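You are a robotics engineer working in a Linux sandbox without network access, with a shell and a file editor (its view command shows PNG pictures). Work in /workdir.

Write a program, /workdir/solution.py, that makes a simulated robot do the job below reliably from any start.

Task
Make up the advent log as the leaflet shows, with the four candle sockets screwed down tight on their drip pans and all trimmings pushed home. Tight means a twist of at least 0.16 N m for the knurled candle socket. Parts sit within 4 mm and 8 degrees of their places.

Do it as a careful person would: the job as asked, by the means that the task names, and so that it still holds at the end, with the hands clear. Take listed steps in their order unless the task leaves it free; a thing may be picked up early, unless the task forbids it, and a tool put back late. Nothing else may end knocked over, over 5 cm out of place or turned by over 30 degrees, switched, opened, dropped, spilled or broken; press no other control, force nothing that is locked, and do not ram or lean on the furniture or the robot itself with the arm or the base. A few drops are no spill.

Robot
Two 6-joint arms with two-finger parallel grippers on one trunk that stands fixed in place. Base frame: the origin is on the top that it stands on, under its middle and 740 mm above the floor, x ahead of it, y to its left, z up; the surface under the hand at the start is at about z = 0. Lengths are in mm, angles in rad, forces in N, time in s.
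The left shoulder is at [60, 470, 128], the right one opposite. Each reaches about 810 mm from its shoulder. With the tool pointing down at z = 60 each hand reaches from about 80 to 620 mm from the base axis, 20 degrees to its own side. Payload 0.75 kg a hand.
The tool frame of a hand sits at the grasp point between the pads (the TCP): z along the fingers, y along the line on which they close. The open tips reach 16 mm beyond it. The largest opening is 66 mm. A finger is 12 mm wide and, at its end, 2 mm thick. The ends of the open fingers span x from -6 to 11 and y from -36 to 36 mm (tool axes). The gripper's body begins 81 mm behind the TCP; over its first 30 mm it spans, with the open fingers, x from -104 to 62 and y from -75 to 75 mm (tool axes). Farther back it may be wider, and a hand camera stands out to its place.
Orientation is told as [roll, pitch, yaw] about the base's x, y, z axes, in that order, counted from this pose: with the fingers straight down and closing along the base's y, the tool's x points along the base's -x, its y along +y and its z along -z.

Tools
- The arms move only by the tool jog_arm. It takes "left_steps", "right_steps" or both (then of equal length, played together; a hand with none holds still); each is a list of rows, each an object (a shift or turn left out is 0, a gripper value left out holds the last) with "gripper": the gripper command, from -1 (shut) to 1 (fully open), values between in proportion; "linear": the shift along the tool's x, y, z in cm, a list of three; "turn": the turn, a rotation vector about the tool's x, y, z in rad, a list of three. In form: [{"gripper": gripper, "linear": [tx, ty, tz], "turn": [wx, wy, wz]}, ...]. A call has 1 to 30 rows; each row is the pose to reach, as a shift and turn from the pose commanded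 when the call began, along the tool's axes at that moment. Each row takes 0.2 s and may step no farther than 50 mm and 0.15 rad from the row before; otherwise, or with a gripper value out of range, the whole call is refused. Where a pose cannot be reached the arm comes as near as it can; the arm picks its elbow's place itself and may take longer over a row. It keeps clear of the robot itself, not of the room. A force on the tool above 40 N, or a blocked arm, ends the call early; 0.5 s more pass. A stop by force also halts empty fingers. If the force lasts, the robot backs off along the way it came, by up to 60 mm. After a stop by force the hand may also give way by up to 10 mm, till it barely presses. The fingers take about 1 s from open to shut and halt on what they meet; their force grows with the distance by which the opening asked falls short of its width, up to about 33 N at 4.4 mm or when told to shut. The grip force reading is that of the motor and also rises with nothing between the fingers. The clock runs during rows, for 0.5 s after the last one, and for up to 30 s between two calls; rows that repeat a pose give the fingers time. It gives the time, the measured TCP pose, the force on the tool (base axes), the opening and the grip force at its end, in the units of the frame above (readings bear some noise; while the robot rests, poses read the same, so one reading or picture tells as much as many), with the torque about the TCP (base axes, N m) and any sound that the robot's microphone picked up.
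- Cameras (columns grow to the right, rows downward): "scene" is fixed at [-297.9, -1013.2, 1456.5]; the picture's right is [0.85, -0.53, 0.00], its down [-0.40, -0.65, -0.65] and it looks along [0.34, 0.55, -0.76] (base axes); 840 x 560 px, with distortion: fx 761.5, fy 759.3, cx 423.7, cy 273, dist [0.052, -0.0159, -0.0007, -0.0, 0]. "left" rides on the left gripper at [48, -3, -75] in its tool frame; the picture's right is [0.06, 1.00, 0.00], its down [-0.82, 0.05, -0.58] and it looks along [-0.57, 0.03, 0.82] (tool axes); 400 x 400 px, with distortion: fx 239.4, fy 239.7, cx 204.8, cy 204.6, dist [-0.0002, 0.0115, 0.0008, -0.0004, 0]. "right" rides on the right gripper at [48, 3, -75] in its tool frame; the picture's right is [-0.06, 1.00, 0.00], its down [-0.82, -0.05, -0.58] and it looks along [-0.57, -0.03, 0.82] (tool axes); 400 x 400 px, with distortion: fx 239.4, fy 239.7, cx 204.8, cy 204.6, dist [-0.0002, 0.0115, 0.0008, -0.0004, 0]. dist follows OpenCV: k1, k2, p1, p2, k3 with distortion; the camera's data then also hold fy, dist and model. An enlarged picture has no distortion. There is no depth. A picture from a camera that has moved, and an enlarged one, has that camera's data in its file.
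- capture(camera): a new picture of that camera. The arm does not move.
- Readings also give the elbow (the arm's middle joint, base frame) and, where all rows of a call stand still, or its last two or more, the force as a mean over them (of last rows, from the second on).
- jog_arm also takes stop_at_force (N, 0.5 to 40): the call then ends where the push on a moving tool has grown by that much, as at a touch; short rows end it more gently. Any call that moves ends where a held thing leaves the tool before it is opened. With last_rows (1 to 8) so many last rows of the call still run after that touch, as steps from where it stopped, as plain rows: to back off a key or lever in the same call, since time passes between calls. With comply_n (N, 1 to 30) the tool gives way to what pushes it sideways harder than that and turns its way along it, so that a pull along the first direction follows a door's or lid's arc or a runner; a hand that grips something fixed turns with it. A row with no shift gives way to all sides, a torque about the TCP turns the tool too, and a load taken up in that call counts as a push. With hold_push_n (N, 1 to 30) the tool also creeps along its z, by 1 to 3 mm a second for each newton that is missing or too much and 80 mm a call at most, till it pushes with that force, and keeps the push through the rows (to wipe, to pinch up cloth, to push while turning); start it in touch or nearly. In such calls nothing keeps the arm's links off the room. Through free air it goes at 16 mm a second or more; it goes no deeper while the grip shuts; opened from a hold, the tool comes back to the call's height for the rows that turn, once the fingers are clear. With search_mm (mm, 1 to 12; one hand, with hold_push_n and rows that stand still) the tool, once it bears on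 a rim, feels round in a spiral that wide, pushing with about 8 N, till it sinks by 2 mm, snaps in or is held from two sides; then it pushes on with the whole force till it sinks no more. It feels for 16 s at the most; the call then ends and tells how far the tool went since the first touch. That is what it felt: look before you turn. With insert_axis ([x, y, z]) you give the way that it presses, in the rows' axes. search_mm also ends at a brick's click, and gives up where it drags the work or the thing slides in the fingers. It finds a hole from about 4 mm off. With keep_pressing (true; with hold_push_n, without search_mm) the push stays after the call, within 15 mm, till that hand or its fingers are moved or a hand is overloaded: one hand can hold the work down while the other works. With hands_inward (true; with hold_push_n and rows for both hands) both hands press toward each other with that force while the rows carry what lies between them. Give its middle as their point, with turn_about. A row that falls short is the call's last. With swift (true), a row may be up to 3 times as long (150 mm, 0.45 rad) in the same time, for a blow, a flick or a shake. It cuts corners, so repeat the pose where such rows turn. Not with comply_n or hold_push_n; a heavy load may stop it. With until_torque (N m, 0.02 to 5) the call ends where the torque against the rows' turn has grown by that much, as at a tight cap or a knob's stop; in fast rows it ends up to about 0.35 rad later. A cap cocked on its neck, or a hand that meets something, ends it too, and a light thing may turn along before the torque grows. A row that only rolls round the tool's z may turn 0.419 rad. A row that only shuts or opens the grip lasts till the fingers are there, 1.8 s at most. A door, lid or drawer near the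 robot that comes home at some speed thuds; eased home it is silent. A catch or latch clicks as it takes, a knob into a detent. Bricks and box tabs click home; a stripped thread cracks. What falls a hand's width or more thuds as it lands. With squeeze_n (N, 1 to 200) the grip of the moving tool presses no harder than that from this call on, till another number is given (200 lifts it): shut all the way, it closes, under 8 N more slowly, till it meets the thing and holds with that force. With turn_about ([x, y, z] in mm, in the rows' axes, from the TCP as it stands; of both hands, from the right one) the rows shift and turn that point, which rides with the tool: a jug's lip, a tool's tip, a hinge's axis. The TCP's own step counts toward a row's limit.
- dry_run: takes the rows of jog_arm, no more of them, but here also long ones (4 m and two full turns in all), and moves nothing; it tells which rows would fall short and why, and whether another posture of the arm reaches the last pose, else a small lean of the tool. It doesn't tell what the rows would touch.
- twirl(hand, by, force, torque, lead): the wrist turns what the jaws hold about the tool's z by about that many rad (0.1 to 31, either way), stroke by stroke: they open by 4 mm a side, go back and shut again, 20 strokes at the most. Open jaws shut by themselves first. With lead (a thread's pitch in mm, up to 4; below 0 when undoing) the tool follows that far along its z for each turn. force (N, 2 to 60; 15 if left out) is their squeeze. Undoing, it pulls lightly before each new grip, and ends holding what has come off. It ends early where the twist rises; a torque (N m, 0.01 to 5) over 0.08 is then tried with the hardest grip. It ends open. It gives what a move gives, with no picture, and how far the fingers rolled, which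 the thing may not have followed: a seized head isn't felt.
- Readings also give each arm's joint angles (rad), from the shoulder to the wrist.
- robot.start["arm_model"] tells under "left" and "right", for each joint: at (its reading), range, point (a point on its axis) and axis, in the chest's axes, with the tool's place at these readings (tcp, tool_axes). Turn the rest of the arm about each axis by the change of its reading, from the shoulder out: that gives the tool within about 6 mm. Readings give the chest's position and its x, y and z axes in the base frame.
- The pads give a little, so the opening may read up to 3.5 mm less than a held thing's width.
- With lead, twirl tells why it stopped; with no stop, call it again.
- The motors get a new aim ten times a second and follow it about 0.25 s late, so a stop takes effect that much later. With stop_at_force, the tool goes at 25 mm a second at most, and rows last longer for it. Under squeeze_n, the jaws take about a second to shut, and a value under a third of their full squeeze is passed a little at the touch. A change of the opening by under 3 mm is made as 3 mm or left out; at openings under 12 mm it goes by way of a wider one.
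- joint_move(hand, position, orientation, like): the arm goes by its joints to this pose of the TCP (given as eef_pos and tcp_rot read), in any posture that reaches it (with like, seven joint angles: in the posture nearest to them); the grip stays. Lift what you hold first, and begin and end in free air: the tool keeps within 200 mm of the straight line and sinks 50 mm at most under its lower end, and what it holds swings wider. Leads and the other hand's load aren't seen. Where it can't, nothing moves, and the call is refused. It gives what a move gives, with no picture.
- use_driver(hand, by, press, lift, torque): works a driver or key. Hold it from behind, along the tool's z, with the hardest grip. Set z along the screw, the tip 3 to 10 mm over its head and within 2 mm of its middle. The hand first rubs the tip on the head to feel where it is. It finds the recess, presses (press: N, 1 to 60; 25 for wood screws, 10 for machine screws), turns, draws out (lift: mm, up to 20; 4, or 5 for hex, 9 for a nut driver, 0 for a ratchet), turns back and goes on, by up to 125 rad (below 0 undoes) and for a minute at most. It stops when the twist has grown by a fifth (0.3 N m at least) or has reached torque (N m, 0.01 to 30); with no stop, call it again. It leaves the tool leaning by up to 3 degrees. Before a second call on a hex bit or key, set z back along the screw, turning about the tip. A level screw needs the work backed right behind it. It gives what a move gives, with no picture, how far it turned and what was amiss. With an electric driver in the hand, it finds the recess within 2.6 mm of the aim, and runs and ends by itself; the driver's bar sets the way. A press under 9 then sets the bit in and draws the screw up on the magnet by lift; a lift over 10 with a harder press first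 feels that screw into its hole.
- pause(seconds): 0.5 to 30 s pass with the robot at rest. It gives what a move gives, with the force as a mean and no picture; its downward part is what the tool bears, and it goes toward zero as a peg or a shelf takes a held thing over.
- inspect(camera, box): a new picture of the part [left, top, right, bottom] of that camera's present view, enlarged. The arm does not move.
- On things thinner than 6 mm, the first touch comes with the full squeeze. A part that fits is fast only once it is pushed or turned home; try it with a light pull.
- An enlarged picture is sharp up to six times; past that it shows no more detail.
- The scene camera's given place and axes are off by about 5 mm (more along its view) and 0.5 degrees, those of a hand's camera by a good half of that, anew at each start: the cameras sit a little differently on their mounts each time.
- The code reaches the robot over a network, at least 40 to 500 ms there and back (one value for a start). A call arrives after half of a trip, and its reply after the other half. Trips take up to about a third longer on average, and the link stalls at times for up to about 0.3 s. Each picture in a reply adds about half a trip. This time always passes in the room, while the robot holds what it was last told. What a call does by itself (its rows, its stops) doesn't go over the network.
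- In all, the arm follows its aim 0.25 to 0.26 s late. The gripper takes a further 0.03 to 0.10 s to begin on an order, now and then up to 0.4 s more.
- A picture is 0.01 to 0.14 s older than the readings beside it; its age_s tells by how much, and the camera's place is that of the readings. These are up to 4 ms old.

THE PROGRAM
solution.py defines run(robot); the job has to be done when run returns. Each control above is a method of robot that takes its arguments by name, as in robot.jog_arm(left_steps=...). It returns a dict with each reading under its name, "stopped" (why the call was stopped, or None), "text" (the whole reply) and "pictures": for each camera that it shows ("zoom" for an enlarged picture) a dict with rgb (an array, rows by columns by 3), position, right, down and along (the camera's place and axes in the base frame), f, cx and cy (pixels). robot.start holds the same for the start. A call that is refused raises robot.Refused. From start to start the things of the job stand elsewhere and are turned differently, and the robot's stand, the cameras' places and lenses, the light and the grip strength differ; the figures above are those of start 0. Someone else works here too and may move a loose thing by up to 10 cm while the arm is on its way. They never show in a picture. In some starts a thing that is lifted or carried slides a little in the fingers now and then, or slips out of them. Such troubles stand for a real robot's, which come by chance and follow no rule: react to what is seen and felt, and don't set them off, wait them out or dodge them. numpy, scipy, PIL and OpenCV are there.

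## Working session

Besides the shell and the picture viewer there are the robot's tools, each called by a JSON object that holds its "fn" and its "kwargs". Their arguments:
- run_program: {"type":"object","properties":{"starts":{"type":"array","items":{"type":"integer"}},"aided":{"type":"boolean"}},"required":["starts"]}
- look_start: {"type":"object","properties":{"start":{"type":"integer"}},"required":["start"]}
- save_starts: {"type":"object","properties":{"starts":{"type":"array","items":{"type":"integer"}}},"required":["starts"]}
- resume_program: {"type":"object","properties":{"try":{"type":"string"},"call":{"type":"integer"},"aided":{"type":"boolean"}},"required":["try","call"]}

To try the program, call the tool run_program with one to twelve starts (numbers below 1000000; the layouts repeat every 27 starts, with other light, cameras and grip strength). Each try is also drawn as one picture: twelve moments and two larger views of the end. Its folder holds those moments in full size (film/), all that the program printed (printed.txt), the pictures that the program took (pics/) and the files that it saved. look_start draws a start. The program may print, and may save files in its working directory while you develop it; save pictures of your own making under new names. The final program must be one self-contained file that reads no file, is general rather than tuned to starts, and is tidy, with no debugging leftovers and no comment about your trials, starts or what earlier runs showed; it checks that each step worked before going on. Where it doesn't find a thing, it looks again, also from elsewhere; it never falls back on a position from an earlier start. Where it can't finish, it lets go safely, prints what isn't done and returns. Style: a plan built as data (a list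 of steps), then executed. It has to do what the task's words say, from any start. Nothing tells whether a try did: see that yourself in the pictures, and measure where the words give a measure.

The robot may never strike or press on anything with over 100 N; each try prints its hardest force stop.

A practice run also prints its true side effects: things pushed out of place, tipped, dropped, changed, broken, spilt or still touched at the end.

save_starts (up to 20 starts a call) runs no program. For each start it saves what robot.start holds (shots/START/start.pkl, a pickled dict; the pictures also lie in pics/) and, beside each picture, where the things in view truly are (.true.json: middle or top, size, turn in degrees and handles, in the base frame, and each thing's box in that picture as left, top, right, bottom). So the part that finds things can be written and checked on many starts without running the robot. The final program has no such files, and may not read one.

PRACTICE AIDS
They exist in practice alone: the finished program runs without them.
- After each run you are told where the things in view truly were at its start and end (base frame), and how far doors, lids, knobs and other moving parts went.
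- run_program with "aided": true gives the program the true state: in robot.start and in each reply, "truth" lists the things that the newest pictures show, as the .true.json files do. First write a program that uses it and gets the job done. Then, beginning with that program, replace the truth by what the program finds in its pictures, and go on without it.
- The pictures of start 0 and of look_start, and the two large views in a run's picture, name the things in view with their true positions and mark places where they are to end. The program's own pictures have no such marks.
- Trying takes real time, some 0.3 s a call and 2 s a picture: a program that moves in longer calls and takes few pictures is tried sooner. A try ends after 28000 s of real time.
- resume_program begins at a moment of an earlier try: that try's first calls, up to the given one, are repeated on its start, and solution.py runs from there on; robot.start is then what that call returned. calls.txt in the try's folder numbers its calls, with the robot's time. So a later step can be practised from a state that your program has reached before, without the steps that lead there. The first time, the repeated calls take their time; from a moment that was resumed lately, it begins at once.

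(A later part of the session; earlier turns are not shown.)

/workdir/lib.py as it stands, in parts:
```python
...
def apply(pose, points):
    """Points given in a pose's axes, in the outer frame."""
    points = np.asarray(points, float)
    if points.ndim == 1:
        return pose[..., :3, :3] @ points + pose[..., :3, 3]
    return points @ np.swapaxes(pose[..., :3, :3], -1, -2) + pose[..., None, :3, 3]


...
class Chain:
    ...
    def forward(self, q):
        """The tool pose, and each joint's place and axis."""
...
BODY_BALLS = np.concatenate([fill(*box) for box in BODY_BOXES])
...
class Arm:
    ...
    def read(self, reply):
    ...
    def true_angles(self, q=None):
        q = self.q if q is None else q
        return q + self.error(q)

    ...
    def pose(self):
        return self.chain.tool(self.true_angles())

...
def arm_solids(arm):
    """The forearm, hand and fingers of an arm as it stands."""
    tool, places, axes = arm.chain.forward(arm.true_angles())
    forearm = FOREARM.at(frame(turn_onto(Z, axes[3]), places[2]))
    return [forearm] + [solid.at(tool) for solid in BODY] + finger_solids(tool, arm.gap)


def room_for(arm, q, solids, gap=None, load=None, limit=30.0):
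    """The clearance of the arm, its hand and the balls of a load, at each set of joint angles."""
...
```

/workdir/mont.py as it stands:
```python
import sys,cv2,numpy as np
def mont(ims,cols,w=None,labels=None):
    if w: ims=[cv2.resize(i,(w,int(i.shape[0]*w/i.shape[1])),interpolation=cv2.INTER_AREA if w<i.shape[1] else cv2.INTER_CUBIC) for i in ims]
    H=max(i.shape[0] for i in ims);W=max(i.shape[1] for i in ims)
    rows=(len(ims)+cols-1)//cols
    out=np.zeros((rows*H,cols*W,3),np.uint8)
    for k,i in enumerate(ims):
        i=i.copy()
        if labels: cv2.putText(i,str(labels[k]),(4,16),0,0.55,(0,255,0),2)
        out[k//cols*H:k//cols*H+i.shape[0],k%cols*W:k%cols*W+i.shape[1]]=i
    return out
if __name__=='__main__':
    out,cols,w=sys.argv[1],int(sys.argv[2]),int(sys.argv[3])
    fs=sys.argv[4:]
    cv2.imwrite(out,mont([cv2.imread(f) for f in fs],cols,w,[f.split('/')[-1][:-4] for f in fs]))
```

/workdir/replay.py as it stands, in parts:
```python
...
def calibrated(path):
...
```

```bash
cd /workdir; cat src/e2_fit.py src/e3_survey.py src/d_calib.py
```

```text
# ------------------------------------------------------------------- seeing

def ramp(values, low, high):
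    return np.clip((values - low) / (high - low), 0, 1)


def blur(image, sigma):
    return cv2.GaussianBlur(image, (0, 0), max(sigma, 0.3))


def grey_of(views):
    """The colour cast of a camera, from the grey table top in its pictures."""
    logs = np.log(np.concatenate([view.rgb[:140:4, ::4].reshape(-1, 3) for view in views]) + 4.0)
    ratios = -np.diff(logs[(logs.min(1) > 4.2) & (logs.max(1) < 5.4)], axis=1)
    ratios = ratios[(ratios[:, 1] < np.percentile(ratios[:, 1], 15) + 0.12) & (ratios[:, 0] < 0.4)]
    return np.median(ratios, 0)


def tints(logs, view):
    """Red over green, and green over blue, without the camera's cast."""
    return np.moveaxis(-np.diff(logs, axis=2) - view.arm.grey, 2, 0).astype("f")


def roughness(grey, scale):
    """Texture that runs both ways, so that plain edges do not count."""
    down, across = np.gradient(blur(grey, 0.45 * scale) * max(scale, 1))
    xx, yy, xy = (blur(product, max(2.2 * scale, 1.6)) for product in (across ** 2, down ** 2, across * down))
    return np.sqrt(np.maximum((xx + yy) / 2 - np.hypot((xx - yy) / 2, xy), 0)) / np.clip(scale / 1.3, 0.55, 1)


def materials(view, distance):
    """For each pixel: its tones, and how much it looks like each material."""
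    if view.maps is None:
        scale = float(view.f / distance)
        rgb = blur(view.rgb.astype("f"), max(0.6, 0.15 * scale))
        logs, soft = np.log(rgb + 6), np.log(blur(rgb, 0.8 * scale) + 6)
        (warm, yellow), (soft_warm, soft_yellow) = tints(logs, view), tints(soft, view)
        gleam = cv2.morphologyEx(logs[..., 1], cv2.MORPH_TOPHAT, disc(3 * scale + 2))
        brass = np.maximum.reduce([ramp(yellow, 0.48, 0.72), ramp(rgb[..., 1], 236, 248),
                                   ramp(yellow - 1.5 * warm, 0.2, 0.35) * ramp(rgb[..., 0], 170, 220),
                                   ramp(gleam, 0.1, 0.25) * ramp(rgb[..., 1], 140, 180)])
        red = ramp(warm - yellow, 0.1, 0.28) * ramp(warm, 0.15, 0.3)
        green = ramp(-soft_warm, 0.03, 0.16)
        scales = (ramp(roughness(logs[..., 1], scale), 0.04, 0.085) * (1 - ramp(soft_yellow, 0.2, 0.36))
                  * (1 - blur(red, 0.8 * scale)) * (1 - green) * (1 - ramp(soft[..., 1], 4.9, 5.2)))
        scales = cv2.erode(blur(ramp(scales, 0.1, 0.7).astype("f"), 0.8 * scale), disc(14 * scale))
        scales = cv2.dilate(scales, disc(11.5 * scale))
        wood = ramp(yellow, 0.1, 0.2) * ramp(warm, 0.04, 0.11) * (1 - ramp(yellow, 0.7, 0.9)) * (1 - red)
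        paper = (1 - ramp(yellow, 0.12, 0.25)) * ramp(logs[..., 1], 4.6, 5.0)
        tones = np.dstack([logs.mean(2), 2.5 * warm, 2.5 * yellow])
        view.maps = tones, [layer.astype("f") for layer in (brass, red, green, scales, wood, wood, paper, wood)]
    return view.maps


def circle_points(kind, pose, view, spacing):
    """Points on those edges of a dish that show: places, normals in the picture, materials."""
    eye, found = apply(inverse(pose), view.pose[:3, 3]), []
    for height, radius, half, material in kind.circles:
        points = rings([(height, radius)], int(2 * np.pi * radius / spacing) + 12)
        facing = np.sum(points[:, :2] * (eye - points)[:, :2], 1)
        shows = half * facing >= 0
        if material == CREASE and height < kind.height and half != NEAR:
            rim = points + (eye - points) * (kind.height - height) / max(eye[2] - height, 1.0)
            shows &= norm(rim[:, :2]) < norm(kind.corners[:, :2]).max() - 2
        pixels = view.project(apply(pose, points))
        normals = unit((np.roll(pixels, -1, 0) - np.roll(pixels, 1, 0))[:, ::-1] * (-1, 1))
        found.append((apply(pose, points[shows]), normals[shows], np.full(shows.sum(), material)))
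    return [np.concatenate(column) for column in zip(*found)]


def silhouette_points(kind, pose, view, spacing):
    """Points on the outlines of a part's pieces that its other pieces leave free."""
    eye = apply(inverse(pose), view.pose[:3, 3])
    step = spacing * view.f / norm(eye - kind.middle)
    hulls, found = [], []
    for piece in kind.pieces:
        places = apply(pose, piece)
        pixels = view.project(places)
        order = cv2.convexHull(pixels.astype("f"), returnPoints=False)[:, 0]
        order = np.r_[order, order[0]]
        edges = np.diff(pixels[order], axis=0)
        run = np.r_[0, np.cumsum(norm(edges))]
        count = int(np.clip(run[-1] / step, 3, 400))
        at = (np.arange(count) + 0.5) * run[-1] / count
        edge = np.searchsorted(run, at) - 1
        share = ((at - run[edge]) / (run[edge + 1] - run[edge]))[:, None]
        normals = unit(edges[:, ::-1] * (1, -1))
        hulls.append((normals, np.sum(normals * pixels[order[:-1]], 1)))
        found.append((places[order[edge]] * (1 - share) + places[order[edge + 1]] * share, normals[edge]))
    owner = np.repeat(np.arange(len(found)), [len(places) for places, _ in found])
    places, normals = (np.concatenate(column) for column in zip(*found))
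    pixels, material = view.project(places), np.array(kind.materials)[owner]
    seen = np.ones(len(places), bool)
    for j, (sides, offsets) in enumerate(hulls):
        inside = ((pixels + normals * 0.5 * step / spacing) @ sides.T < offsets).all(1) & (owner != j)
        low, high = kind.pieces[j][:, 2].min(), kind.pieces[j][:, 2].max()
        nearer = np.where(owner < j, eye[2] > low, eye[2] < high)
        seen &= ~(inside & (nearer | (material == kind.materials[j])))
    return places[seen], normals[seen], material[seen]


def outline(kind, pose, view, solids, spacing):
    """Points on the visible edges of a part: places, pixels, outward normals, materials."""
    places, normals, material = (circle_points if kind.circles else silhouette_points)(kind, pose, view, spacing)
    pixels = view.project(places)
    seen = np.all((pixels > 2) & (pixels < len(view.rgb) - 3), 1)
    if seen.any():
        seen[seen] = ~hidden(places[seen], view.pose[:3, 3], solids, -0.5)
    return places[seen], pixels[seen], normals[seen], material[seen]


def edge_evidence(view, distance, pixels, normals, material, reach):
    """For each outline point: how far out along its normal the best edge lies (mm), and how good it is."""
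    tones, layers = materials(view, distance)
    scale, step = view.f / distance, reach / 8
    narrow, middling, wide = (int(np.clip(round(max(mm, px / scale) / step), least, 24))
                              for mm, px, least in ((0.7, 1.3, 2), (1.5, 2.5, 3), (3.0, 3.5, 4)))
    offsets = (np.arange(-8 - wide, 8 + wide) + 0.5) * step
    lines = (pixels[:, None] + normals[:, None] * offsets[:, None] * scale).astype("f")
    samples = np.zeros(lines.shape[:2] + (4,), "f")
    samples[..., 1:] = cv2.remap(tones, lines, None, cv2.INTER_LINEAR, borderMode=cv2.BORDER_REPLICATE)
    for m in np.unique(material):
        samples[material == m, :, 0] = cv2.remap(layers[m], lines[material == m], None, cv2.INTER_LINEAR)
    total = np.cumsum(np.concatenate([0 * samples[:, :1], samples], 1), 1)

    def mean(width):
        return (total[:, wide + width:wide + width + 17] - total[:, wide:wide + 17]) / width

    inner, outer = ramp(mean(-wide)[..., 0], 0.15, 0.7), mean(middling)[..., 0]
    contrast = norm((mean(narrow) - mean(-narrow))[..., 1:])
    contrast = np.where((material == SCALES)[:, None], 0.6, contrast / (contrast + 0.3))
    plain = np.isin(material, (WOOD, PAPER))[:, None]
    evidence = inner * np.where(plain, 0.2 * (1 - outer) + 0.8 * contrast, (1 - 0.7 * outer) * (0.4 + 0.7 * contrast))
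    evidence = np.where((material == CREASE)[:, None], contrast - 0.3, evidence - np.where(plain, 0.18, 0.25))
    best = (evidence[:, 1:-1] - 0.1 * (np.arange(-7, 8) / 8) ** 2).argmax(1) + 1
    before, peak, after = (evidence[np.arange(len(best)), best + k] for k in (-1, 0, 1))
    fine = np.clip(0.5 * (after - before) / np.maximum(2 * peak - before - after, 1e-3), -1, 1)
    return (best - 8 + fine) * step, peak


def in_the_way(view, point, solids):
    solids = list(solids) + finger_solids(view.tool, view.gap)
    return [solid for solid in solids if solid.hides(point[None], view.pose[:3, 3], 50.0)[0]]


def fit(part, scenes, reaches, freedom=(8, 8, 8, 0.4, 0.4, 0.4), spacing=2.0, play=0.7, axes=np.eye(3)):
    """Fit a part's outline to pictures; `scenes` pairs each with the solids that may hide the part.

    `freedom` is how far the part may shift along and turn about `axes`, `play` how far each picture may be off (mm).
    """
    kind, count = part.kind, 6 + 2 * len(scenes)
    centred = frame(position=kind.middle)
    pose, slips = part.pose @ centred, np.zeros((len(scenes), 2))
    anchor, both = pose, np.kron(np.eye(2), axes)
    stiffness = np.diag(1 / np.square(np.r_[freedom, np.repeat(play * np.ones(len(scenes)), 2)]))
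    stiffness[:6, :6] = both @ stiffness[:6, :6] @ both.T
    for reach in reaches:
        table = [np.zeros((0, count + 4))]
        for k, (view, solids) in enumerate(scenes):
            places, pixels, normals, material = outline(kind, pose @ inverse(centred), view, solids, spacing)
            if len(places) < 3:
                continue
            local = (places - view.pose[:3, 3]) @ view.pose[:3, :3]
            depth = local[:, 2].mean()
            miss, good = edge_evidence(view, depth, pixels + slips[k] * view.f / depth, normals, material, reach)
            push = np.c_[normals, -np.sum(normals * local[:, :2], 1) / local[:, 2]] @ view.pose[:3, :3].T
            ragged = (material == kind.colour) & (kind in (TREE, CONE, FLOWER))
            table.append(np.c_[push, np.cross(places - pose[:3, 3], push), np.kron(np.eye(len(scenes))[k], normals),
                               miss, good, np.where(ragged, 8.0, 1.0), 0.2 * (material == WOOD)])
        table = np.concatenate(table)
        rows, (miss, good, rough, doubt) = table[:, :count], table[:, count:].T
        drift = np.r_[pose[:3, 3] - anchor[:3, 3], turn_vector(pose[:3, :3] @ anchor[:3, :3].T), slips.ravel()]
        change = np.zeros(count)
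        for tight in (1.0, 0.5, 0.25):
            spread = (tight * reach) ** 2 + 0.1 * rough
            weight = np.maximum(good, 0) * spacing / (spread + (miss - rows @ change) ** 2) / 3
            change = np.linalg.solve((rows.T * weight) @ rows + stiffness, (rows.T * weight) @ miss - stiffness @ drift)
        pose, slips = nudged(pose, change), slips + change[6:].reshape(-1, 2)
    agreement = np.where(good > 0, good / (1 + (miss - rows @ change) ** 2 / rough), good).sum() - doubt.sum()
    return Part(kind, pose @ inverse(centred), agreement * spacing / len(scenes), agreement / (len(good) + 5))


# ------------------------------------------------------------------ finding

UPRIGHT = (6, 6, 6, 1e-3, 1e-3, 0.4)
LEVELS = np.array([10.0, 25, 40, 55, 70])


def unhidden(view):
    """Which pixels the fingers leave free."""
    free = np.ones(view.rgb.shape[:2], "u1")
    for finger in finger_solids(view.tool, view.gap):
        corners = np.clip(view.project(finger.corners), -2e4, 2e4)
        cv2.fillConvexPoly(free, cv2.convexHull(corners.astype("i")), 0)
    return cv2.erode(free, disc(7)).astype("f")


def colour_votes(views, grid):
    """For each point of a grid: how much it looks like brass, red, green and scales in the pictures."""
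    total, weights = np.zeros(grid.shape[:-1] + (4,), "f"), np.full(grid.shape[:-1], 0.3, "f")
    for view in views:
        layers, free = np.dstack(materials(view, view.pose[2, 3])[1][:4]), unhidden(view)
        for level, points in enumerate(grid):
            pixels = view.project(points).astype("f")
            weight = cv2.remap(free, pixels, None, cv2.INTER_NEAREST) * unit(view.pose[:3, 3] - points)[..., 2] ** 3
            total[level] += cv2.remap(layers, pixels, None, cv2.INTER_LINEAR) * weight[..., None]
            weights[level] += weight
    return total / weights[..., None]


def scenes_of(point, views, solids, most=5):
    """The pictures that show a point best, each with the solids that may hide things near it."""
    ranked = []
    for view in views:
        pixel, line = view.project(point), view.pose[:3, 3] - point
        if np.all((pixel > 15) & (pixel < len(view.rgb) - 15)):
            near = in_the_way(view, point, solids)
            if not hidden(point[None], view.pose[:3, 3], [solid for solid in near if solid.distance(point) > 0])[0]:
                ranked.append((norm(line) / view.f / (0.5 + unit(line)[2]), view, near))
    return [entry[1:] for entry in sorted(ranked, key=lambda entry: entry[0])[:most]]


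def upright(part):
    rotation = turn_onto(part.axis, Z) @ part.pose[:3, :3]
    return Part(part.kind, frame(rotation, part.middle - part.kind.middle), part.score, part.quality)


def refine(part, scenes, reaches=(4, 3, 2, 1.5), spacing=1.5):
    """Fit closely; what is nearly upright is taken to stand straight."""
    part = fit(part, scenes, reaches, spacing=spacing)
    if part.tilt < (0.4 if part.kind is CONE else 0.12):
        part = fit(upright(part), scenes, reaches[-2:], UPRIGHT, spacing)
    return part


def credit(part, solids):
    """The score of a fit, less for floating in the air or sinking into what bears it."""
    corners = apply(part.pose, part.kind.corners)
    gap = clearance(corners[None], 0.0, solids)[0]
    if part.tilt < 0.3:
        gap = max(gap, 0)
    return part.score - abs(part.score) * min(0.5, 0.06 * max(abs(gap) - 3, 0)) + 3.0 * (part.tilt < 0.3)


def recognise(kind, point, scenes, solids):
    """The best fit of a kind near a point, out of all the ways in which it may rest."""
    tries = []
    for tilt in kind.rests:
        count = 10 if tilt % 180 else 8 if kind is STAR else 1
        for yaw in np.arange(count) * (2 if tilt else 1) * np.pi / count:
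            rotation = turn(Z * yaw) @ turn(X * rad(tilt))
            tries.append(Part(kind, frame(rotation, point - rotation @ kind.middle)))
    for reaches, keep in (((10, 7), 8), ((6, 4), 3), ((4, 3), 1)):
        tries = [fit(part, scenes[:3 if keep > 3 else None], reaches, (8, 8, 8, 0.1, 0.1, 0.3), 3.0) for part in tries]
        tries = sorted(tries, key=lambda part: -credit(part, solids))[:keep]
    return refine(tries[0], scenes, (3, 2.5, 2), 2.0)


def find_parts(wanted, views, solids, known, centre, reach):
    """Up to so many parts of each kind, within `reach` of `centre` and apart from the known ones."""
    xs, ys = (np.arange(c - r, c + r, 4.0) for c, r in zip(centre, reach))
    grid = np.stack(np.meshgrid(xs, ys, LEVELS, indexing="ij"), -1).transpose(2, 0, 1, 3)
    votes = colour_votes(views, grid)
    for solid in solids + [solid for part in known for solid in part.solids]:
        near = np.all((grid > solid.low - 6) & (grid < solid.high + 6), -1)
        near[near] = solid.distance(grid[near]) < 3
        votes[near] = 0
    found = []
    for kind, count in wanted.items():
        soft = np.array([blur(level[..., kind.colour], kind.size / 8) for level in votes])
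        best = soft.max(0)
        peaks = np.argwhere((best == ndimage.maximum_filter(best, 7)) & (best > 0.2))
        for i, j in sorted(peaks, key=lambda peak: -best[tuple(peak)])[:12] if count else []:
            point = grid[soft[:, i, j].argmax(), i, j]
            scenes = scenes_of(point, views, solids)
            if len(scenes) > 1:
                part = recognise(kind, point, scenes, solids)
                if norm((part.middle - point)[:2]) < 30 and min(solid.distance(part.middle) for solid in solids) > -8:
                    found.append(part)
    chosen = []
    for part in sorted(found, key=lambda part: -part.quality):
        room = wanted[part.kind] > sum(other.kind is part.kind for other in chosen)
        if room and part.quality > 0.1 and not any(overlap(part, other) for other in chosen + known):
            chosen.append(part)
    return chosen


def overlap(part, other):
    return min(min(solid.distance(a.middle) for solid in b.solids) for a, b in ((part, other), (other, part))) < 4


def find_fixture(kind, x, y, views):
    """Where a board or the leaflet stands, not far from (x, y)."""
    part = Part(kind, flat(x, y, 0))
    scenes = [(view, finger_solids(view.tool, view.gap)) for view in views
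              if apply(inverse(view.pose) @ part.pose, kind.corners)[:, 2].min() > 30]
    tries = [fit(Part(kind, flat(x + dx, y + dy, 0)), scenes, (40, 30, 20, 12, 8, 5, 3, 3),
                 (50, 50, 0.01, 1e-4, 1e-4, 0.15), 8.0, 1.0) for dx, dy in ((0, 0), (-40, 40), (40, 40), (40, -40), (-40, -40))]
    return max(tries, key=lambda part: part.score)


# -------------------------------------------------------------- calibration

LOG_HOLES = np.array([[-50, -178, 0], [-50, -100, 0], [-50, 0, 0], [-50, 100, 0], [-50, 178, 0],
                      [50, -100, 0], [50, 0, 0], [50, 100, 0]], float)
LOG_HEIGHT = 36.2
LOG_LEAN = frame(turn(rad([-0.1, -0.3, 0])))


def disc(size):
    size = int(size) | 1
    return cv2.getStructuringElement(cv2.MORPH_ELLIPSE, (size, size))


def dark_dots(view, distance):
    """Pixel centres of drilled holes: small dark spots with bare wood all round."""
    width = 6.5 * view.f / distance
    rgb = cv2.GaussianBlur(view.rgb.astype("f"), (0, 0), 0.6)
    darkness = 1 - rgb[..., 0] / np.maximum(cv2.morphologyEx(rgb[..., 0], cv2.MORPH_CLOSE, disc(2 * width + 5)), 1)
    labels, _ = ndimage.label(darkness > 0.33)
    dots = []
    for label, (rows, columns) in enumerate(ndimage.find_objects(labels), 1):
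        top, bottom, left, right = rows.start - 4, rows.stop + 4, columns.start - 4, columns.stop + 4
        if min(top, left) < 0 or max(bottom, right) > len(rgb):
            continue
        window = np.s_[top:bottom, left:right]
        spot = (labels[window] == label).astype("u1")
        ring = rgb[window][cv2.dilate(spot, disc(9)) > cv2.dilate(spot, disc(5))]
        wood = (ring[:, 0] > 1.3 * ring[:, 2]) & (ring[:, 0] > 0.75 * np.median(ring[:, 0])) & (ring[:, 0] > 90)
        if spot.sum() < 3 or wood.mean() < 0.93 or darkness[window].max() < 0.42:
            continue
        weight = np.clip(darkness[window] - 0.08, 0, 0.45) * cv2.dilate(spot, disc(3))
        dots.append(np.add(ndimage.center_of_mass(weight)[::-1], (left, top)))
    return np.array(dots).reshape(-1, 2)


def match_pattern(points, pattern, near, reach, tolerance, swivel=0.35):
    """The flat pose, not far from `near`, that lays the most of a pattern on the points."""
    best, best_score = None, 0
    expected = apply(near, pattern)[:, :2]
    for (i, j), (k, m) in itertools.product(itertools.combinations(range(len(pattern)), 2),
                                            itertools.permutations(range(len(points)), 2)):
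        a, b = expected[j] - expected[i], points[m, :2] - points[k, :2]
        yaw = math.atan2(a[0] * b[1] - a[1] * b[0], a @ b)
        if abs(yaw) > swivel or abs(norm(a) - norm(b)) > tolerance:
            continue
        pose = frame(turn(Z * yaw) @ near[:3, :3], near[:3, 3])
        pose[:2, 3] += (points[k, :2] + points[m, :2]) / 2 - apply(pose, (pattern[i] + pattern[j]) / 2)[:2]
        shift = norm(pose[:3, 3] - near[:3, 3])
        misses = norm(apply(pose, pattern)[:, None, :2] - points[:, :2]).min(1)
        score = np.clip(1.5 - misses / tolerance, 0, 1).sum() - 0.3 * shift / reach
        if shift < reach and score > best_score:
            best, best_score = pose, score
    return best, best_score


class Calibration:
    """Finds the joints' zero errors, the cameras' mounts and the log's pose from pictures of its holes."""

    def __init__(self, arms):
        self.arms = list(arms)
        self.log = flat(375, 30, 0, LOG_HEIGHT)
        self.sightings = []
        self.values = np.zeros(3 + 22 * len(self.arms))

    def add(self, view):
        """Note the log's holes in a picture; gives how many were found."""
        dots = dark_dots(view, norm(view.pose[:3, 3] - self.log[:3, 3]))
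        known = sum(seen.arm is view.arm for seen, _, _ in self.sightings)
        points = view.on_level(dots, self.log[2, 3])
        reach, tolerance, least = (120, 12, 6) if known == 0 else (60, 9, 5) if known < 4 else (15, 4, 2)
        pose, _ = match_pattern(points, LOG_HOLES, self.log, reach, tolerance)
        if pose is None:
            return 0
        misses = norm(apply(pose, LOG_HOLES)[:, None] - points)
        found = misses.min(1) < 1.5 * tolerance
        if found.sum() < least:
            return 0
        self.sightings.append((view, LOG_HOLES[found], dots[misses.argmin(1)[found]]))
        self.solve()
        return found.sum()

    def use(self, values):
        self.log = flat(378 + 40 * values[0], 30 + 60 * values[1], 0.1 * values[2], LOG_HEIGHT) @ LOG_LEAN
        for arm, own in zip(self.arms, values[3:].reshape(-1, 22)):
            arm.zero = rad([0.8, 0.4, 0.4, 3, 2, 3]) * own[:6]
            arm.mount = nudged(arm.told_mount, np.r_[2.5 * own[6:9], rad(0.3) * own[9:12]])
            arm.flex = rad(own[12:15] * [0.02, 0.04, 0.1] + [0.036, -0.03, 0]) @ np.eye(6)[[1, 2, 4]]
            arm.gain = rad(own[15:17] * 0.08 - [0.16, 0.05]) @ np.eye(6)[[1, 2]]
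            arm.chain.shoulder = arm.told.shoulder + own[17:20] * [2, 2.5, 1]
            arm.chain.footing = turn(np.r_[rad(0.15) * own[20:22], 0])

    def misses(self, values):
        """How far each hole lies from where it is expected (mrad)."""
        self.use(values)
        misses = []
        for arm in self.arms:
            own = [sighting for sighting in self.sightings if sighting[0].arm is arm]
            if own:
                cameras = arm.chain.tool(arm.true_angles(np.array([view.q for view, _, _ in own]))) @ arm.mount
                for to_camera, (view, holes, dots) in zip(inverse(cameras) @ self.log, own):
                    local = apply(to_camera, holes)
                    misses.append(1000 * (local[:, :2] / local[:, 2:] - (dots - view.centre) / view.f))
        return np.concatenate(misses)

    def solve(self):
        def residuals(values):
            misses = self.misses(values) / 1.3
            return np.r_[(misses / (1 + (norm(misses)[:, None] / 3) ** 2) ** 0.25).ravel(), values]

        self.values = least_squares(residuals, self.values, method="lm", xtol=1e-4, ftol=1e-4).x
        self.use(self.values)
```

```bash
cd /workdir; cat devtools.py; cat sh.py; cat p1.py; cat fake.py; cat replay.py
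```

```text
import pickle, time, traceback
np.set_printoptions(precision=1,suppress=True,linewidth=170)
class Rec:
    def __init__(self,robot):
        self.r=robot;self.start=robot.start;self.Refused=robot.Refused;self.log=[];self.tag=None;self.n=0;self.truth=robot.start.get('truth');self.t=0;self.notes=[];REC.append(self)
    def __getattr__(self,name):
        def f(**k):
            self.n+=1
            try: r=getattr(self.r,name)(**k)
            except self.Refused as e: self.log.append((name,k,str(e),self.tag,self.n));say('REFUSED',name,e);raise
            self.log.append((name,k,r,self.tag,self.n));self.truth=r.get('truth',self.truth);self.t=r.get('time_s',self.t);return r
        return f
    def note(self,views,*parts):
        for v in views:
            im=np.ascontiguousarray(v.rgb[...,::-1]).copy()
            for p in parts:
                for u in outline(p.kind,p.pose,v,[],2.5)[1]: cv2.circle(im,np.round(u*8).astype(int),6,(0,255,0),-1,cv2.LINE_AA,3)
            self.notes.append((self.n,self.tag,cv2.imencode('.jpg',im,[1,90])[1]))
    def save(self): pickle.dump((self.start,self.log),open('rec.pkl','wb'));pickle.dump(self.notes,open('notes.pkl','wb'))
def run(robot):
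    robot=Rec(robot);t=time.time()
    try: dev(robot)
    except BaseException: print(traceback.format_exc()[-1200:])
    robot.save();open('log.txt','w').write('\n'.join(SAID));print('real %.0f s, cpu %.0f'%(time.time()-t,time.process_time()))
SAID=[];REC=[]
def say(*a): SAID.append(('%d %ds '%(REC[0].n,REC[0].t) if REC else '')+' '.join(str(x) for x in a))
def brief(p): return '%s %s t%.0f q%.2f'%(p.kind.name,p.middle,np.degrees(p.tilt),p.quality)
def extra(r): return str(r['stopped'])+' | '+' '.join(l for l in r['text'].split('\n') if not l.startswith(('left_','right_','chest','time_s','truth','left joints','right joints')))[:400]
"sh.py run regex cols width first last [raw]: fitted overlays (and raw pictures) between two call numbers"
import pickle,sys,re,cv2,numpy as np
from mont import mont
d='runs/'+sys.argv[1];lo,hi=int(sys.argv[5]),int(sys.argv[6])
L=[(n,t,cv2.imdecode(j,1)) for n,t,j in pickle.load(open(d+'/notes.pkl','rb'))]
start,log=pickle.load(open(d+'/rec.pkl','rb'))
L+=[(n,t,list(r['pictures'].values())[0]['rgb'][...,::-1]) for name,k,r,t,n in log if name in('inspect','capture') and (len(sys.argv)>7 or re.match('blocked|seated|place|scene',t or ''))]
L=sorted([e for e in L if lo<=e[0]<=hi and re.search(sys.argv[2],e[1] or '')],key=lambda e:e[0])
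print(len(L));cv2.imwrite('v/a.png',mont([e[2] for e in L],int(sys.argv[3]),int(sys.argv[4]),['%d %s'%e[:2] for e in L]))
from replay import *
import json,glob,time
JOBS=[(PAN,6.7,y) for y in(-150,-50,50,150)]+[(SOCKET,6.7,y) for y in(-150,-50,50,150)]+[(TREE,50,100),(STAR,50,0),(TREE,50,-100),(BAUBLE,-50,178),(CONE,-50,100),(FLOWER,-50,0),(CONE,-50,-100),(BAUBLE,-50,-178)]+[(CANDLE,6.7,y) for y in(-150,-50,50,150)]
def layout(s,rng):
    start=pickle.load(open(f'shots/{s}/start.pkl','rb'));arms=[Arm(Fake(start),n) for n in SIDES];T={}
    for f in glob.glob(f'shots/{s}/pics/*.true.json'):
        for t in json.load(open(f))['things']: T[(t['name'],tuple(t['centre']))]=t
    T=list(T.values());dy=50 if s in(4,23) else 0
    w=World(flat(378,10+dy,0,LOG_HEIGHT));C=np.array(sorted(t['centre'] for t in T if 'red advent' in t['name']));d=C[-1]-C[0];yaw=np.arctan2(d[1],d[0])
    w.fixtures={LEFT_BOARD:Part(LEFT_BOARD,flat(*C.mean(0)[:2],yaw)@flat(0,-62,0)),RIGHT_BOARD:Part(RIGHT_BOARD,flat(364,-315+dy,0)@(flat(-10,0,0) if s==2 else flat(-22,16,0) if s==13 else np.eye(4))),LEAFLET:Part(LEAFLET,flat(530,10+dy,0))}
    def add(K,c,tilt):
        best=None;S=w.solids()[1:]
        for k in range(40):
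            R=turn(Z*rng.uniform(0,7))@turn(X*rad(tilt));p=Part(K,frame(R,c-R@[0,0,K.height/2]));g=min(clearance(apply(p.pose,K.corners)[None],0.,S)[0],0)
            if best is None or g>best[0]: best=g,p
        return best
    for t in T:
        K=[k for n,k in KN.items() if n in t['name']][0];w.parts.append(add(K,np.array(t['centre']),t['tilt'])[1])
    for K,n,lo,hi,z,tl in((SOCKET,4,(170,80),(560,490),14,90),(PAN,4,(170,80),(560,490),5.5,0),(BAUBLE,2,(150,-350),(270,0),11,73),(FLOWER,1,(100,-370),(210,-300),25,0),(TREE,2,(480,-380),(620,-200),14,104)):
        while sum(p.kind is K for p in w.parts)<n:
            g,p=add(K,np.r_[rng.uniform(lo,hi),z],tl)
            if g>=0: w.parts.append(p)
    return arms,w
def choose(w,K,goal): return min((p for p in w.parts if p.kind is K and not p.home),key=lambda p:norm(p.middle-goal.point))
if __name__=='__main__':
  for s in map(int,sys.argv[1:]):
    arms,w=layout(s,np.random.default_rng(s));t0=time.time();out=[];n=0
    for K,x,y in JOBS:
        goal=w.home(K,x,y);p=choose(w,K,goal);o='%s(%d,%d t%d)'%(K.name[-4:],*p.middle[:2],np.degrees(p.tilt));bad=0
        for k in range(5):
            h=plan_hop(arms,w,p,goal);n+=1
            if not h: o+=' NONE';bad=1;break
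            g=grasps_of(K);o+=' %s%d/w%d c%.1f>%s'%(h.arm.name[0],np.degrees(g.pitches[h.grasp]),g.widths[h.grasp],h.cost,'' if h.site.final else '(%d,%d,%d%s)'%(*h.site.point,' lie' if h.site.tilt else ''));p.pose=h.place.pose
            bad|=h.cost>2.2 or k>1
            if h.site.final: break
        p.pose=site_poses(K,goal)[0];p.home=goal
        if bad or len(sys.argv)==2: out.append(o)
    print(s,n,'%.0f s'%(time.time()-t0),*out,sep='\n  ' if len(sys.argv)==2 else ' | ',flush=True)
"control-flow test: ideal arms, belief is truth"
import sys,time,copy,traceback
import lib
from p1 import *
class Sim:
    class Refused(Exception): pass
    def __init__(s,start):
        s.start=start;s.c={n:Chain(n,start) for n in SIDES};s.q={n:s.c[n].from_reading(start[n+'_joint angles']) for n in SIDES};s.gap={n:66. for n in SIDES};s.width=0;s.t=0;s.n=0
    def note(s,*a): pass
    def reply(s,**k):
        s.n+=1;r={'stopped':None,'text':'','time_s':s.t}
        for n in SIDES:
            T=s.c[n].tool(s.q[n]);r.update({n+'_joint angles':s.c[n].to_reading(s.q[n]),n+'_eef_pos':T[:3,3],n+'_tcp_rot':Rotation.from_matrix(T[:3,:3]@DOWN).as_euler('xyz'),n+'_finger_gap':s.gap[n],n+'_wrist_force':[0,0,0],n+'_ft_torque':[0,0,0]})
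        r.update(k);return r
    def joint_move(s,hand,position,like,orientation): q=s.c[hand].from_reading(like);s.t+=1.5+abs(q-s.q[hand]).max();s.q[hand]=q;return s.reply()
    def jog_arm(s,left_steps=None,right_steps=None,**k):
        n,rows=('left',left_steps) if left_steps else ('right',right_steps);assert len(rows)<=30;T=s.c[n].tool(s.q[n]);s.t+=.8+.2*len(rows)
        for r in rows:
            if 'gripper' in r: s.gap[n]=(r['gripper']+1)*33 or s.width
            if 'linear' in r: s.q[n]=s.c[n].solve(T@frame(turn(r['turn']),np.array(r['linear'])*10),s.q[n]);assert np.isfinite(s.q[n]).all()
        if 'search_mm' in k: s.q[n]=s.c[n].solve(shifted(T,-Z*13),s.q[n])
        return s.reply()
    def twirl(s,**k): return s.reply(stopped='torque',text='it stopped: the twist rose')
    def pause(s,**k): return s.reply()
    def inspect(s,camera,box):
        a=s.w.arms[camera=='right'];C=a.chain.tool(s.q[camera])@a.told_mount;s.t+=.5;s.n+=1
        return {'pictures':{'zoom':dict(rgb=np.zeros((400,400,3),'u1'),f=240.,cx=200,cy=200,position=C[:3,3],right=C[:3,0],down=C[:3,1],along=C[:3,2])}}
Arm.lead=lambda s,q,h:0*q
lib.fit=lambda p,*a,**k:Part(p.kind,p.pose,10,.5)
lib.recognise=lambda K,pt,*a:Part(K,frame(position=pt),-99,0)
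lib.dark_dots=lambda *a:np.zeros((0,2))
_plan=lib.plan_hop
def plan(*a,**k):
    h=_plan(*a,**k)
    if h: sim.width=grasps_of(a[2].kind).widths[h.grasp]
    return h
lib.plan_hop=plan
_route=lib.route;seen=set()
def route2(arm,goal,solids,load=None):
    try: return _route(arm,goal,solids,load)
    except Trouble:
        a=arm.true_angles();key=a.tobytes()+goal.tobytes()
        if key not in seen:
            seen.add(key);t=np.linspace(0,1,13)[:,None];Q=a+t*(goal-a);r=room_for(arm,Q,solids,load=load);i=r.argmin();k=np.argmin([room_for(arm,Q[i],[x],load=load)[0] for x in solids])
            print(arm.name,traceback.extract_stack()[-3].name,'from',arm.pose[:3,3],'to',arm.chain.tool(goal)[:3,3],r.round(),'solid',k-len(solids),solids[k].low,solids[k].high)
        raise
lib.route=route2
for s in map(int,sys.argv[2:]):
    arms,world=layout(s,np.random.default_rng(s+int(sys.argv[1])));sim=Sim(arms[0].robot.start);w=sim.w=Worker(sim);lib.SAID.clear();t0=time.time();lib.REC[:]=[sim]
    w.calibration.log=w.world.log=world.log
    if len(sys.argv)==3:
        w.calibration.add=lambda v:5;lib.grey_of=lambda v:0;w.calibrate();print('views',len(w.survey_views),len(w.scan()),sim.t)
    w.world=world
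    for a in w.arms: w.park(a)
    for K,x,y in JOBS:
        lib.say('JOB',K.name,x,y)
        try: w.fit_part(K,x,y)
        except Trouble as e: lib.say('FAILED',K.name,e)
    open('v/fake%d.txt'%s,'w').write('\n'.join(lib.SAID))
    bad=[l.split(' ',2)[2].strip() for l in lib.SAID if 'TROUBLE' in l or 'FAILED' in l]
    print(s,'calls',sim.n,'t %.0f cpu %.0f'%(sim.t,time.time()-t0),{b:bad.count(b) for b in bad},flush=True)
"dev: rebuild arms and views from a recording"
import pickle,sys
from lib import *
from mont import mont
np.set_printoptions(precision=2,suppress=True,linewidth=200)
class Fake:
    def __init__(s,start): s.start=start
def load(path):
    start,log=pickle.load(open(path+'/rec.pkl','rb'))
    rb=Fake(start);arms={n:Arm(rb,n) for n in SIDES};views=[]
    for name,k,r,tag,n in log:
        for a in arms.values():
            if a.name+'_joint angles' in r: a.read(r)
        if name=='inspect' and k['camera'] in arms:
            a=arms[k['camera']];v=View(r['pictures']['zoom'],a);v.tag=tag;v.n=n;v.reply=a.reply;v.pic=r['pictures']['zoom'];v.box=k['box'];views.append(v)
    return start,log,arms,views
def calibrated(path):
    import os
    start,log,arms,views=load(path);c=Calibration(arms.values());f=path+'/cal.pkl'
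    if os.path.exists(f): c.values=pickle.load(open(f,'rb'));c.use(c.values)
    else:
        for v in views:
            if v.tag=='cal': v.place();c.add(v)
        solve=c.solve;c.solve=lambda:0
        for v in views:
            if v.tag=='survey': v.place();c.add(v)
        solve();pickle.dump(c.values,open(f,'wb'))
    for v in views: v.place()
    return start,log,arms,views,c
KN={'pan':PAN,'socket':SOCKET,'candle':CANDLE,'tree':TREE,'star':STAR,'cone':CONE,'bauble':BAUBLE,'poinsettia':FLOWER}
def greys(arms,views):
    for a in arms.values():
        vs=[v for v in views if v.arm is a and v.tag in('cal','survey')]
        if vs: a.grey=grey_of(vs)
def draw(v,parts,solids=(),col=(0,255,0)):
    im=np.ascontiguousarray(v.rgb[...,::-1])
    for p in parts:
        for u in outline(p.kind,p.pose,v,in_the_way(v,p.middle,solids),1.5)[1]: cv2.circle(im,np.round(u*8).astype(int),7,col,-1,cv2.LINE_AA,3)
    return im
class Tape:
    "feeds recorded replies back, in order"
    class Refused(Exception): pass
    def __init__(s,path): s.start,s.log=pickle.load(open(path+'/rec.pkl','rb'));s.i=0;s.tag=None;s.truth=s.start.get('truth')
    def __getattr__(s,name):
        def f(**k):
            e=s.log[s.i];s.i+=1;assert e[0]==name,(e[0],name,s.i);s.truth=e[2].get('truth',s.truth);return e[2]
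        return f
```

View /workdir/start0/pics/000_scene.png

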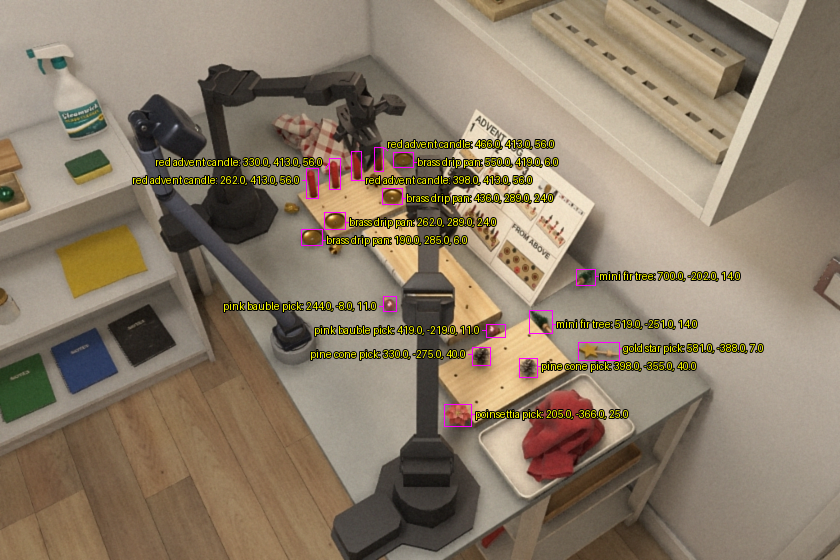

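```bash
cd /workdir; cat > t.py <<'E'
from replay import *
start,log,arms,views,c=calibrated('runs/017_start0')
for name,k,r,tag,n in log:
    if 390<=n<=398 and not isinstance(r,str):
        if 'left_joint angles' in r:
            for a in arms.values(): a.read(r)
        L,R=arms['left'],arms['right']
        print(n,name,k.get('hand'),tag,r.get('stopped'),'L',L.pose[:3,3],'R',R.pose[:3,3],np.degrees(R.q).round(),R.force,L.force,'room',room_for(R,R.true_angles(),arm_solids(L),limit=200.),k.get('position'),np.degrees(k.get('like',0)).round())
        if r.get('stopped'): print(r['text'][:300]);print(c.log[:3,3])
E
python3 t.py; grep -n "found\|log" runs/017_start0/log.txt | head -30 | cut -c1-200; ls runs/017_start0 runs/017_start0/film
```

```text
390 jog_arm None regrip None L [377.93 108.28  52.31] R [486.66  35.72 136.55] [  33.   63.   26. -112.  -78.   -2.] [-8.7 -5.3  0.7] [ 2.6 -2.8  7.6] room [-3.92] None 0.0
391 jog_arm None regrip None L [377.72 108.24  52.03] R [486.66  35.72 136.55] [  33.   63.   26. -112.  -78.   -2.] [-7.1 -4.3  0.7] [-2.9  3.1 -1.7] room [-3.98] None 0.0
392 jog_arm None regrip None L [377.79 108.11  52.51] R [486.19  36.19 136.47] [  33.   63.   26. -112.  -78.   -2.] [-6.6 -4.1  0. ] [-1.6  2.2 -0.9] room [-4.45] None 0.0
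393 jog_arm None regrip None L [377.77 108.39  82.7 ] R [486.13  36.24 136.27] [  33.   63.   26. -112.  -78.   -2.] [-5.3 -3.7  0.9] [ 0.2  0.9 -5.4] room [2.87] None 0.0
394 jog_arm None regrip None L [386.78 159.18  72.68] R [485.89  36.16 136.15] [  33.   63.   26. -112.  -78.   -2.] [-4.6 -3.  -0.2] [-0.9 -0.5  1.8] room [47.97] None 0.0
395 jog_arm None observe drip pan None L [386.54 159.01  72.31] R [485.89  36.16 136.05] [  33.   63.   26. -112.  -78.   -2.] [-3.6 -3.1  0.8] [-0.7  0.  -3. ] room [47.84] None 0.0
396 joint_move right observe drip pan stopped (right hand): the force on the tool passed its limit at 40 N (the readings are from after the stop); the commanded pose is now the measured one L [386.83 158.72  72.36] R [484.57  34.11 177.19] [  33.   59.   26. -112.  -78.   -2.] [-9.  -6.3 -1.2] [ 3.4 -2.9  1.8] room [50.94] [423.70083890574233, -15.90210260739839, 444.7000995061873] [  33.   35.    0.   26. -112.  -78.   -2.]
time_s: 698.2
left_eef_pos: [386.1, 159.6, 72.5]
left_tcp_rot: [-0.01, 0.014, -0.103]
left_wrist_force: [3.4, -2.9, 1.8]
left_ft_torque: [0.24, 0.17, -0.01]
left_finger_gap: 50.8
left_gripper_force: 33.4
left_joint angles: [0.754, 0.401, 0.0, 1.541, 0.019, 1.206, 0.642]
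left_elbow: [185.1, 352.0, 38
[378.2    9.68  36.2 ]
3:93 140s log [378.2   9.7  36.2] 0.09777935399454088 [(array([365.4, 341.6,  -0. ]), np.float64(0.21)), (array([ 366.4, -312.9,   -0. ]), np.float64(0.18)), (array([520.8,   9.7,   0. ]), np.float64(
4:93 140s  found bauble [ 407.9 -213.2   18.3] t8 q0.50
5:93 140s  found socket [427.  359.3  31.9] t89 q0.50
6:93 140s  found socket [557.2 323.1  13.7] t90 q0.43
7:93 140s  found candle [330.3 412.4  65.4] t0 q0.42
8:93 140s  found pine cone [ 332.  -276.2   52.5] t0 q0.40
9:93 140s  found candle [262.3 412.3  68.8] t0 q0.40
10:93 140s  found drip pan [436.9 288.1  24.3] t0 q0.40
11:93 140s  found socket [223.1 214.7  13.7] t92 q0.38
12:93 140s  found pine cone [ 401.  -356.6   54.8] t0 q0.38
13:93 140s  found tree [ 705.9 -199.7   12.7] t105 q0.38
14:93 140s  found candle [465.2 412.8  69.3] t0 q0.37
15:93 140s  found tree [ 521.3 -244.4   13.4] t105 q0.37
16:93 140s  found bauble [243.3 -21.3  14.8] t74 q0.36
17:93 140s  found poinsettia [ 207.8 -366.4   45.6] t0 q0.35
18:93 140s  found drip pan [262.6 289.3  24.1] t0 q0.34
19:93 140s  found drip pan [190.7 284.9   6.2] t0 q0.33
20:93 140s  found candle [399.1 412.8  72.4] t0 q0.32
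21:93 140s  found drip pan [550.3 418.3   6.3] t0 q0.31
22:93 140s  found socket [190.4 402.3  13.9] t90 q0.29
23:93 140s  found star [ 566.5 -372.7    6. ] t92 q0.21
runs/017_start0:
cal.pkl
calls.txt
film
film.png
log.txt
notes.pkl
pics
printed.txt
rec.pkl
solution.py

runs/017_start0/film:
00_0s.png
01_28s.png
02_51s.png
03_89s.png
04_112s.png
05_172s.png
06_215s.png
07_270s.png
08_336s.png
09_464s.png
10_574s.png
11_698s.png
```

View /workdir/runs/017_start0/film/11_698s.png

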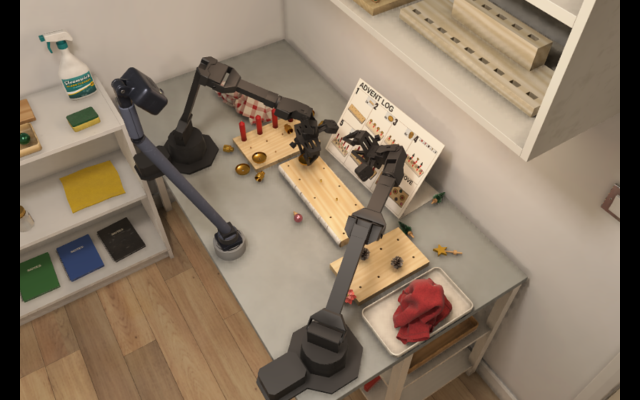

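```bash
cd /workdir; cat > t.py <<'E'
from replay import *
start,log,arms,views,c=calibrated('runs/017_start0')
for name,k,r,tag,n in log:
    if n in(395,396):
        for a in arms.values(): a.read(r)
        L,R=arms['left'],arms['right']
        T,P,_=R.chain.forward(R.true_angles());print(T.round(2),P.round())
        print(apply(T,BODY_BALLS[:,:3]).min(0),apply(T,BODY_BALLS[:,:3]).max(0))
        print(L.chain.forward(L.true_angles())[1].round())
        print(r['text'][600:1600]); print(r['right_ft_torque'])
E
python3 t.py; cat runs/017_start0/printed.txt | tail -20; sed -n 3p runs/017_start0/log.txt
```

```text
[[  0.88   0.34  -0.32 485.89]
 [  0.43  -0.3    0.85  36.16]
 [  0.19  -0.89  -0.41 136.05]
 [  0.     0.     0.     1.  ]] [[  60. -468.  127.]
 [  60. -468.  127.]
 [ 303. -303.  211.]
 [ 468. -190.  216.]
 [ 551. -134.  218.]
 [ 517.  -45.  175.]]
[ 427.52 -144.52  112.22] [559.33 -12.21 228.72]
[[ 60. 469. 125.]
 [ 60. 469. 125.]
 [185. 352. 379.]
 [320. 223. 308.]
 [388. 158. 272.]
 [387. 159. 167.]]
09.9, 212.0]
left joints allow a turn about the tool's z of: [3.665, -2.269]
chest position: [0.2, -0.0, 127.9]
chest axes: [[1.0, 0.0, 0.0], [0.0, 1.0, 0.0], [0.0, 0.0, 1.0]]
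[0.03, -0.03, -0.09]
[[  0.87   0.39  -0.3  484.57]
 [  0.42  -0.27   0.87  34.11]
 [  0.26  -0.88  -0.4  177.19]
 [  0.     0.     0.     1.  ]] [[  60. -468.  127.]
 [  60. -468.  127.]
 [ 297. -307.  231.]
 [ 462. -195.  248.]
 [ 545. -139.  257.]
 [ 513.  -48.  215.]]
[ 424.09 -149.18  151.85] [555.42 -15.85 268.36]
[[ 60. 469. 125.]
 [ 60. 469. 125.]
 [185. 352. 379.]
 [320. 223. 308.]
 [388. 158. 272.]
 [387. 159. 167.]]
.9, 233.1]
chest position: [0.2, -0.0, 127.9]
chest axes: [[1.0, -0.0001, 0.0], [0.0001, 1.0, 0.0], [0.0, 0.0, 1.0]]
stops so far: 1, the hardest at 40 N
stopped (right hand): the force on the tool passed its limit at 40 N (the readings are from after the stop); the commanded pose is now the measured one
[0.07, -0.07, -0.17]
real 595 s, cpu 52
93 140s log [378.2   9.7  36.2] 0.09777935399454088 [(array([365.4, 341.6,  -0. ]), np.float64(0.21)), (array([ 366.4, -312.9,   -0. ]), np.float64(0.18)), (array([520.8,   9.7,   0. ]), np.float64(0.26))]
```

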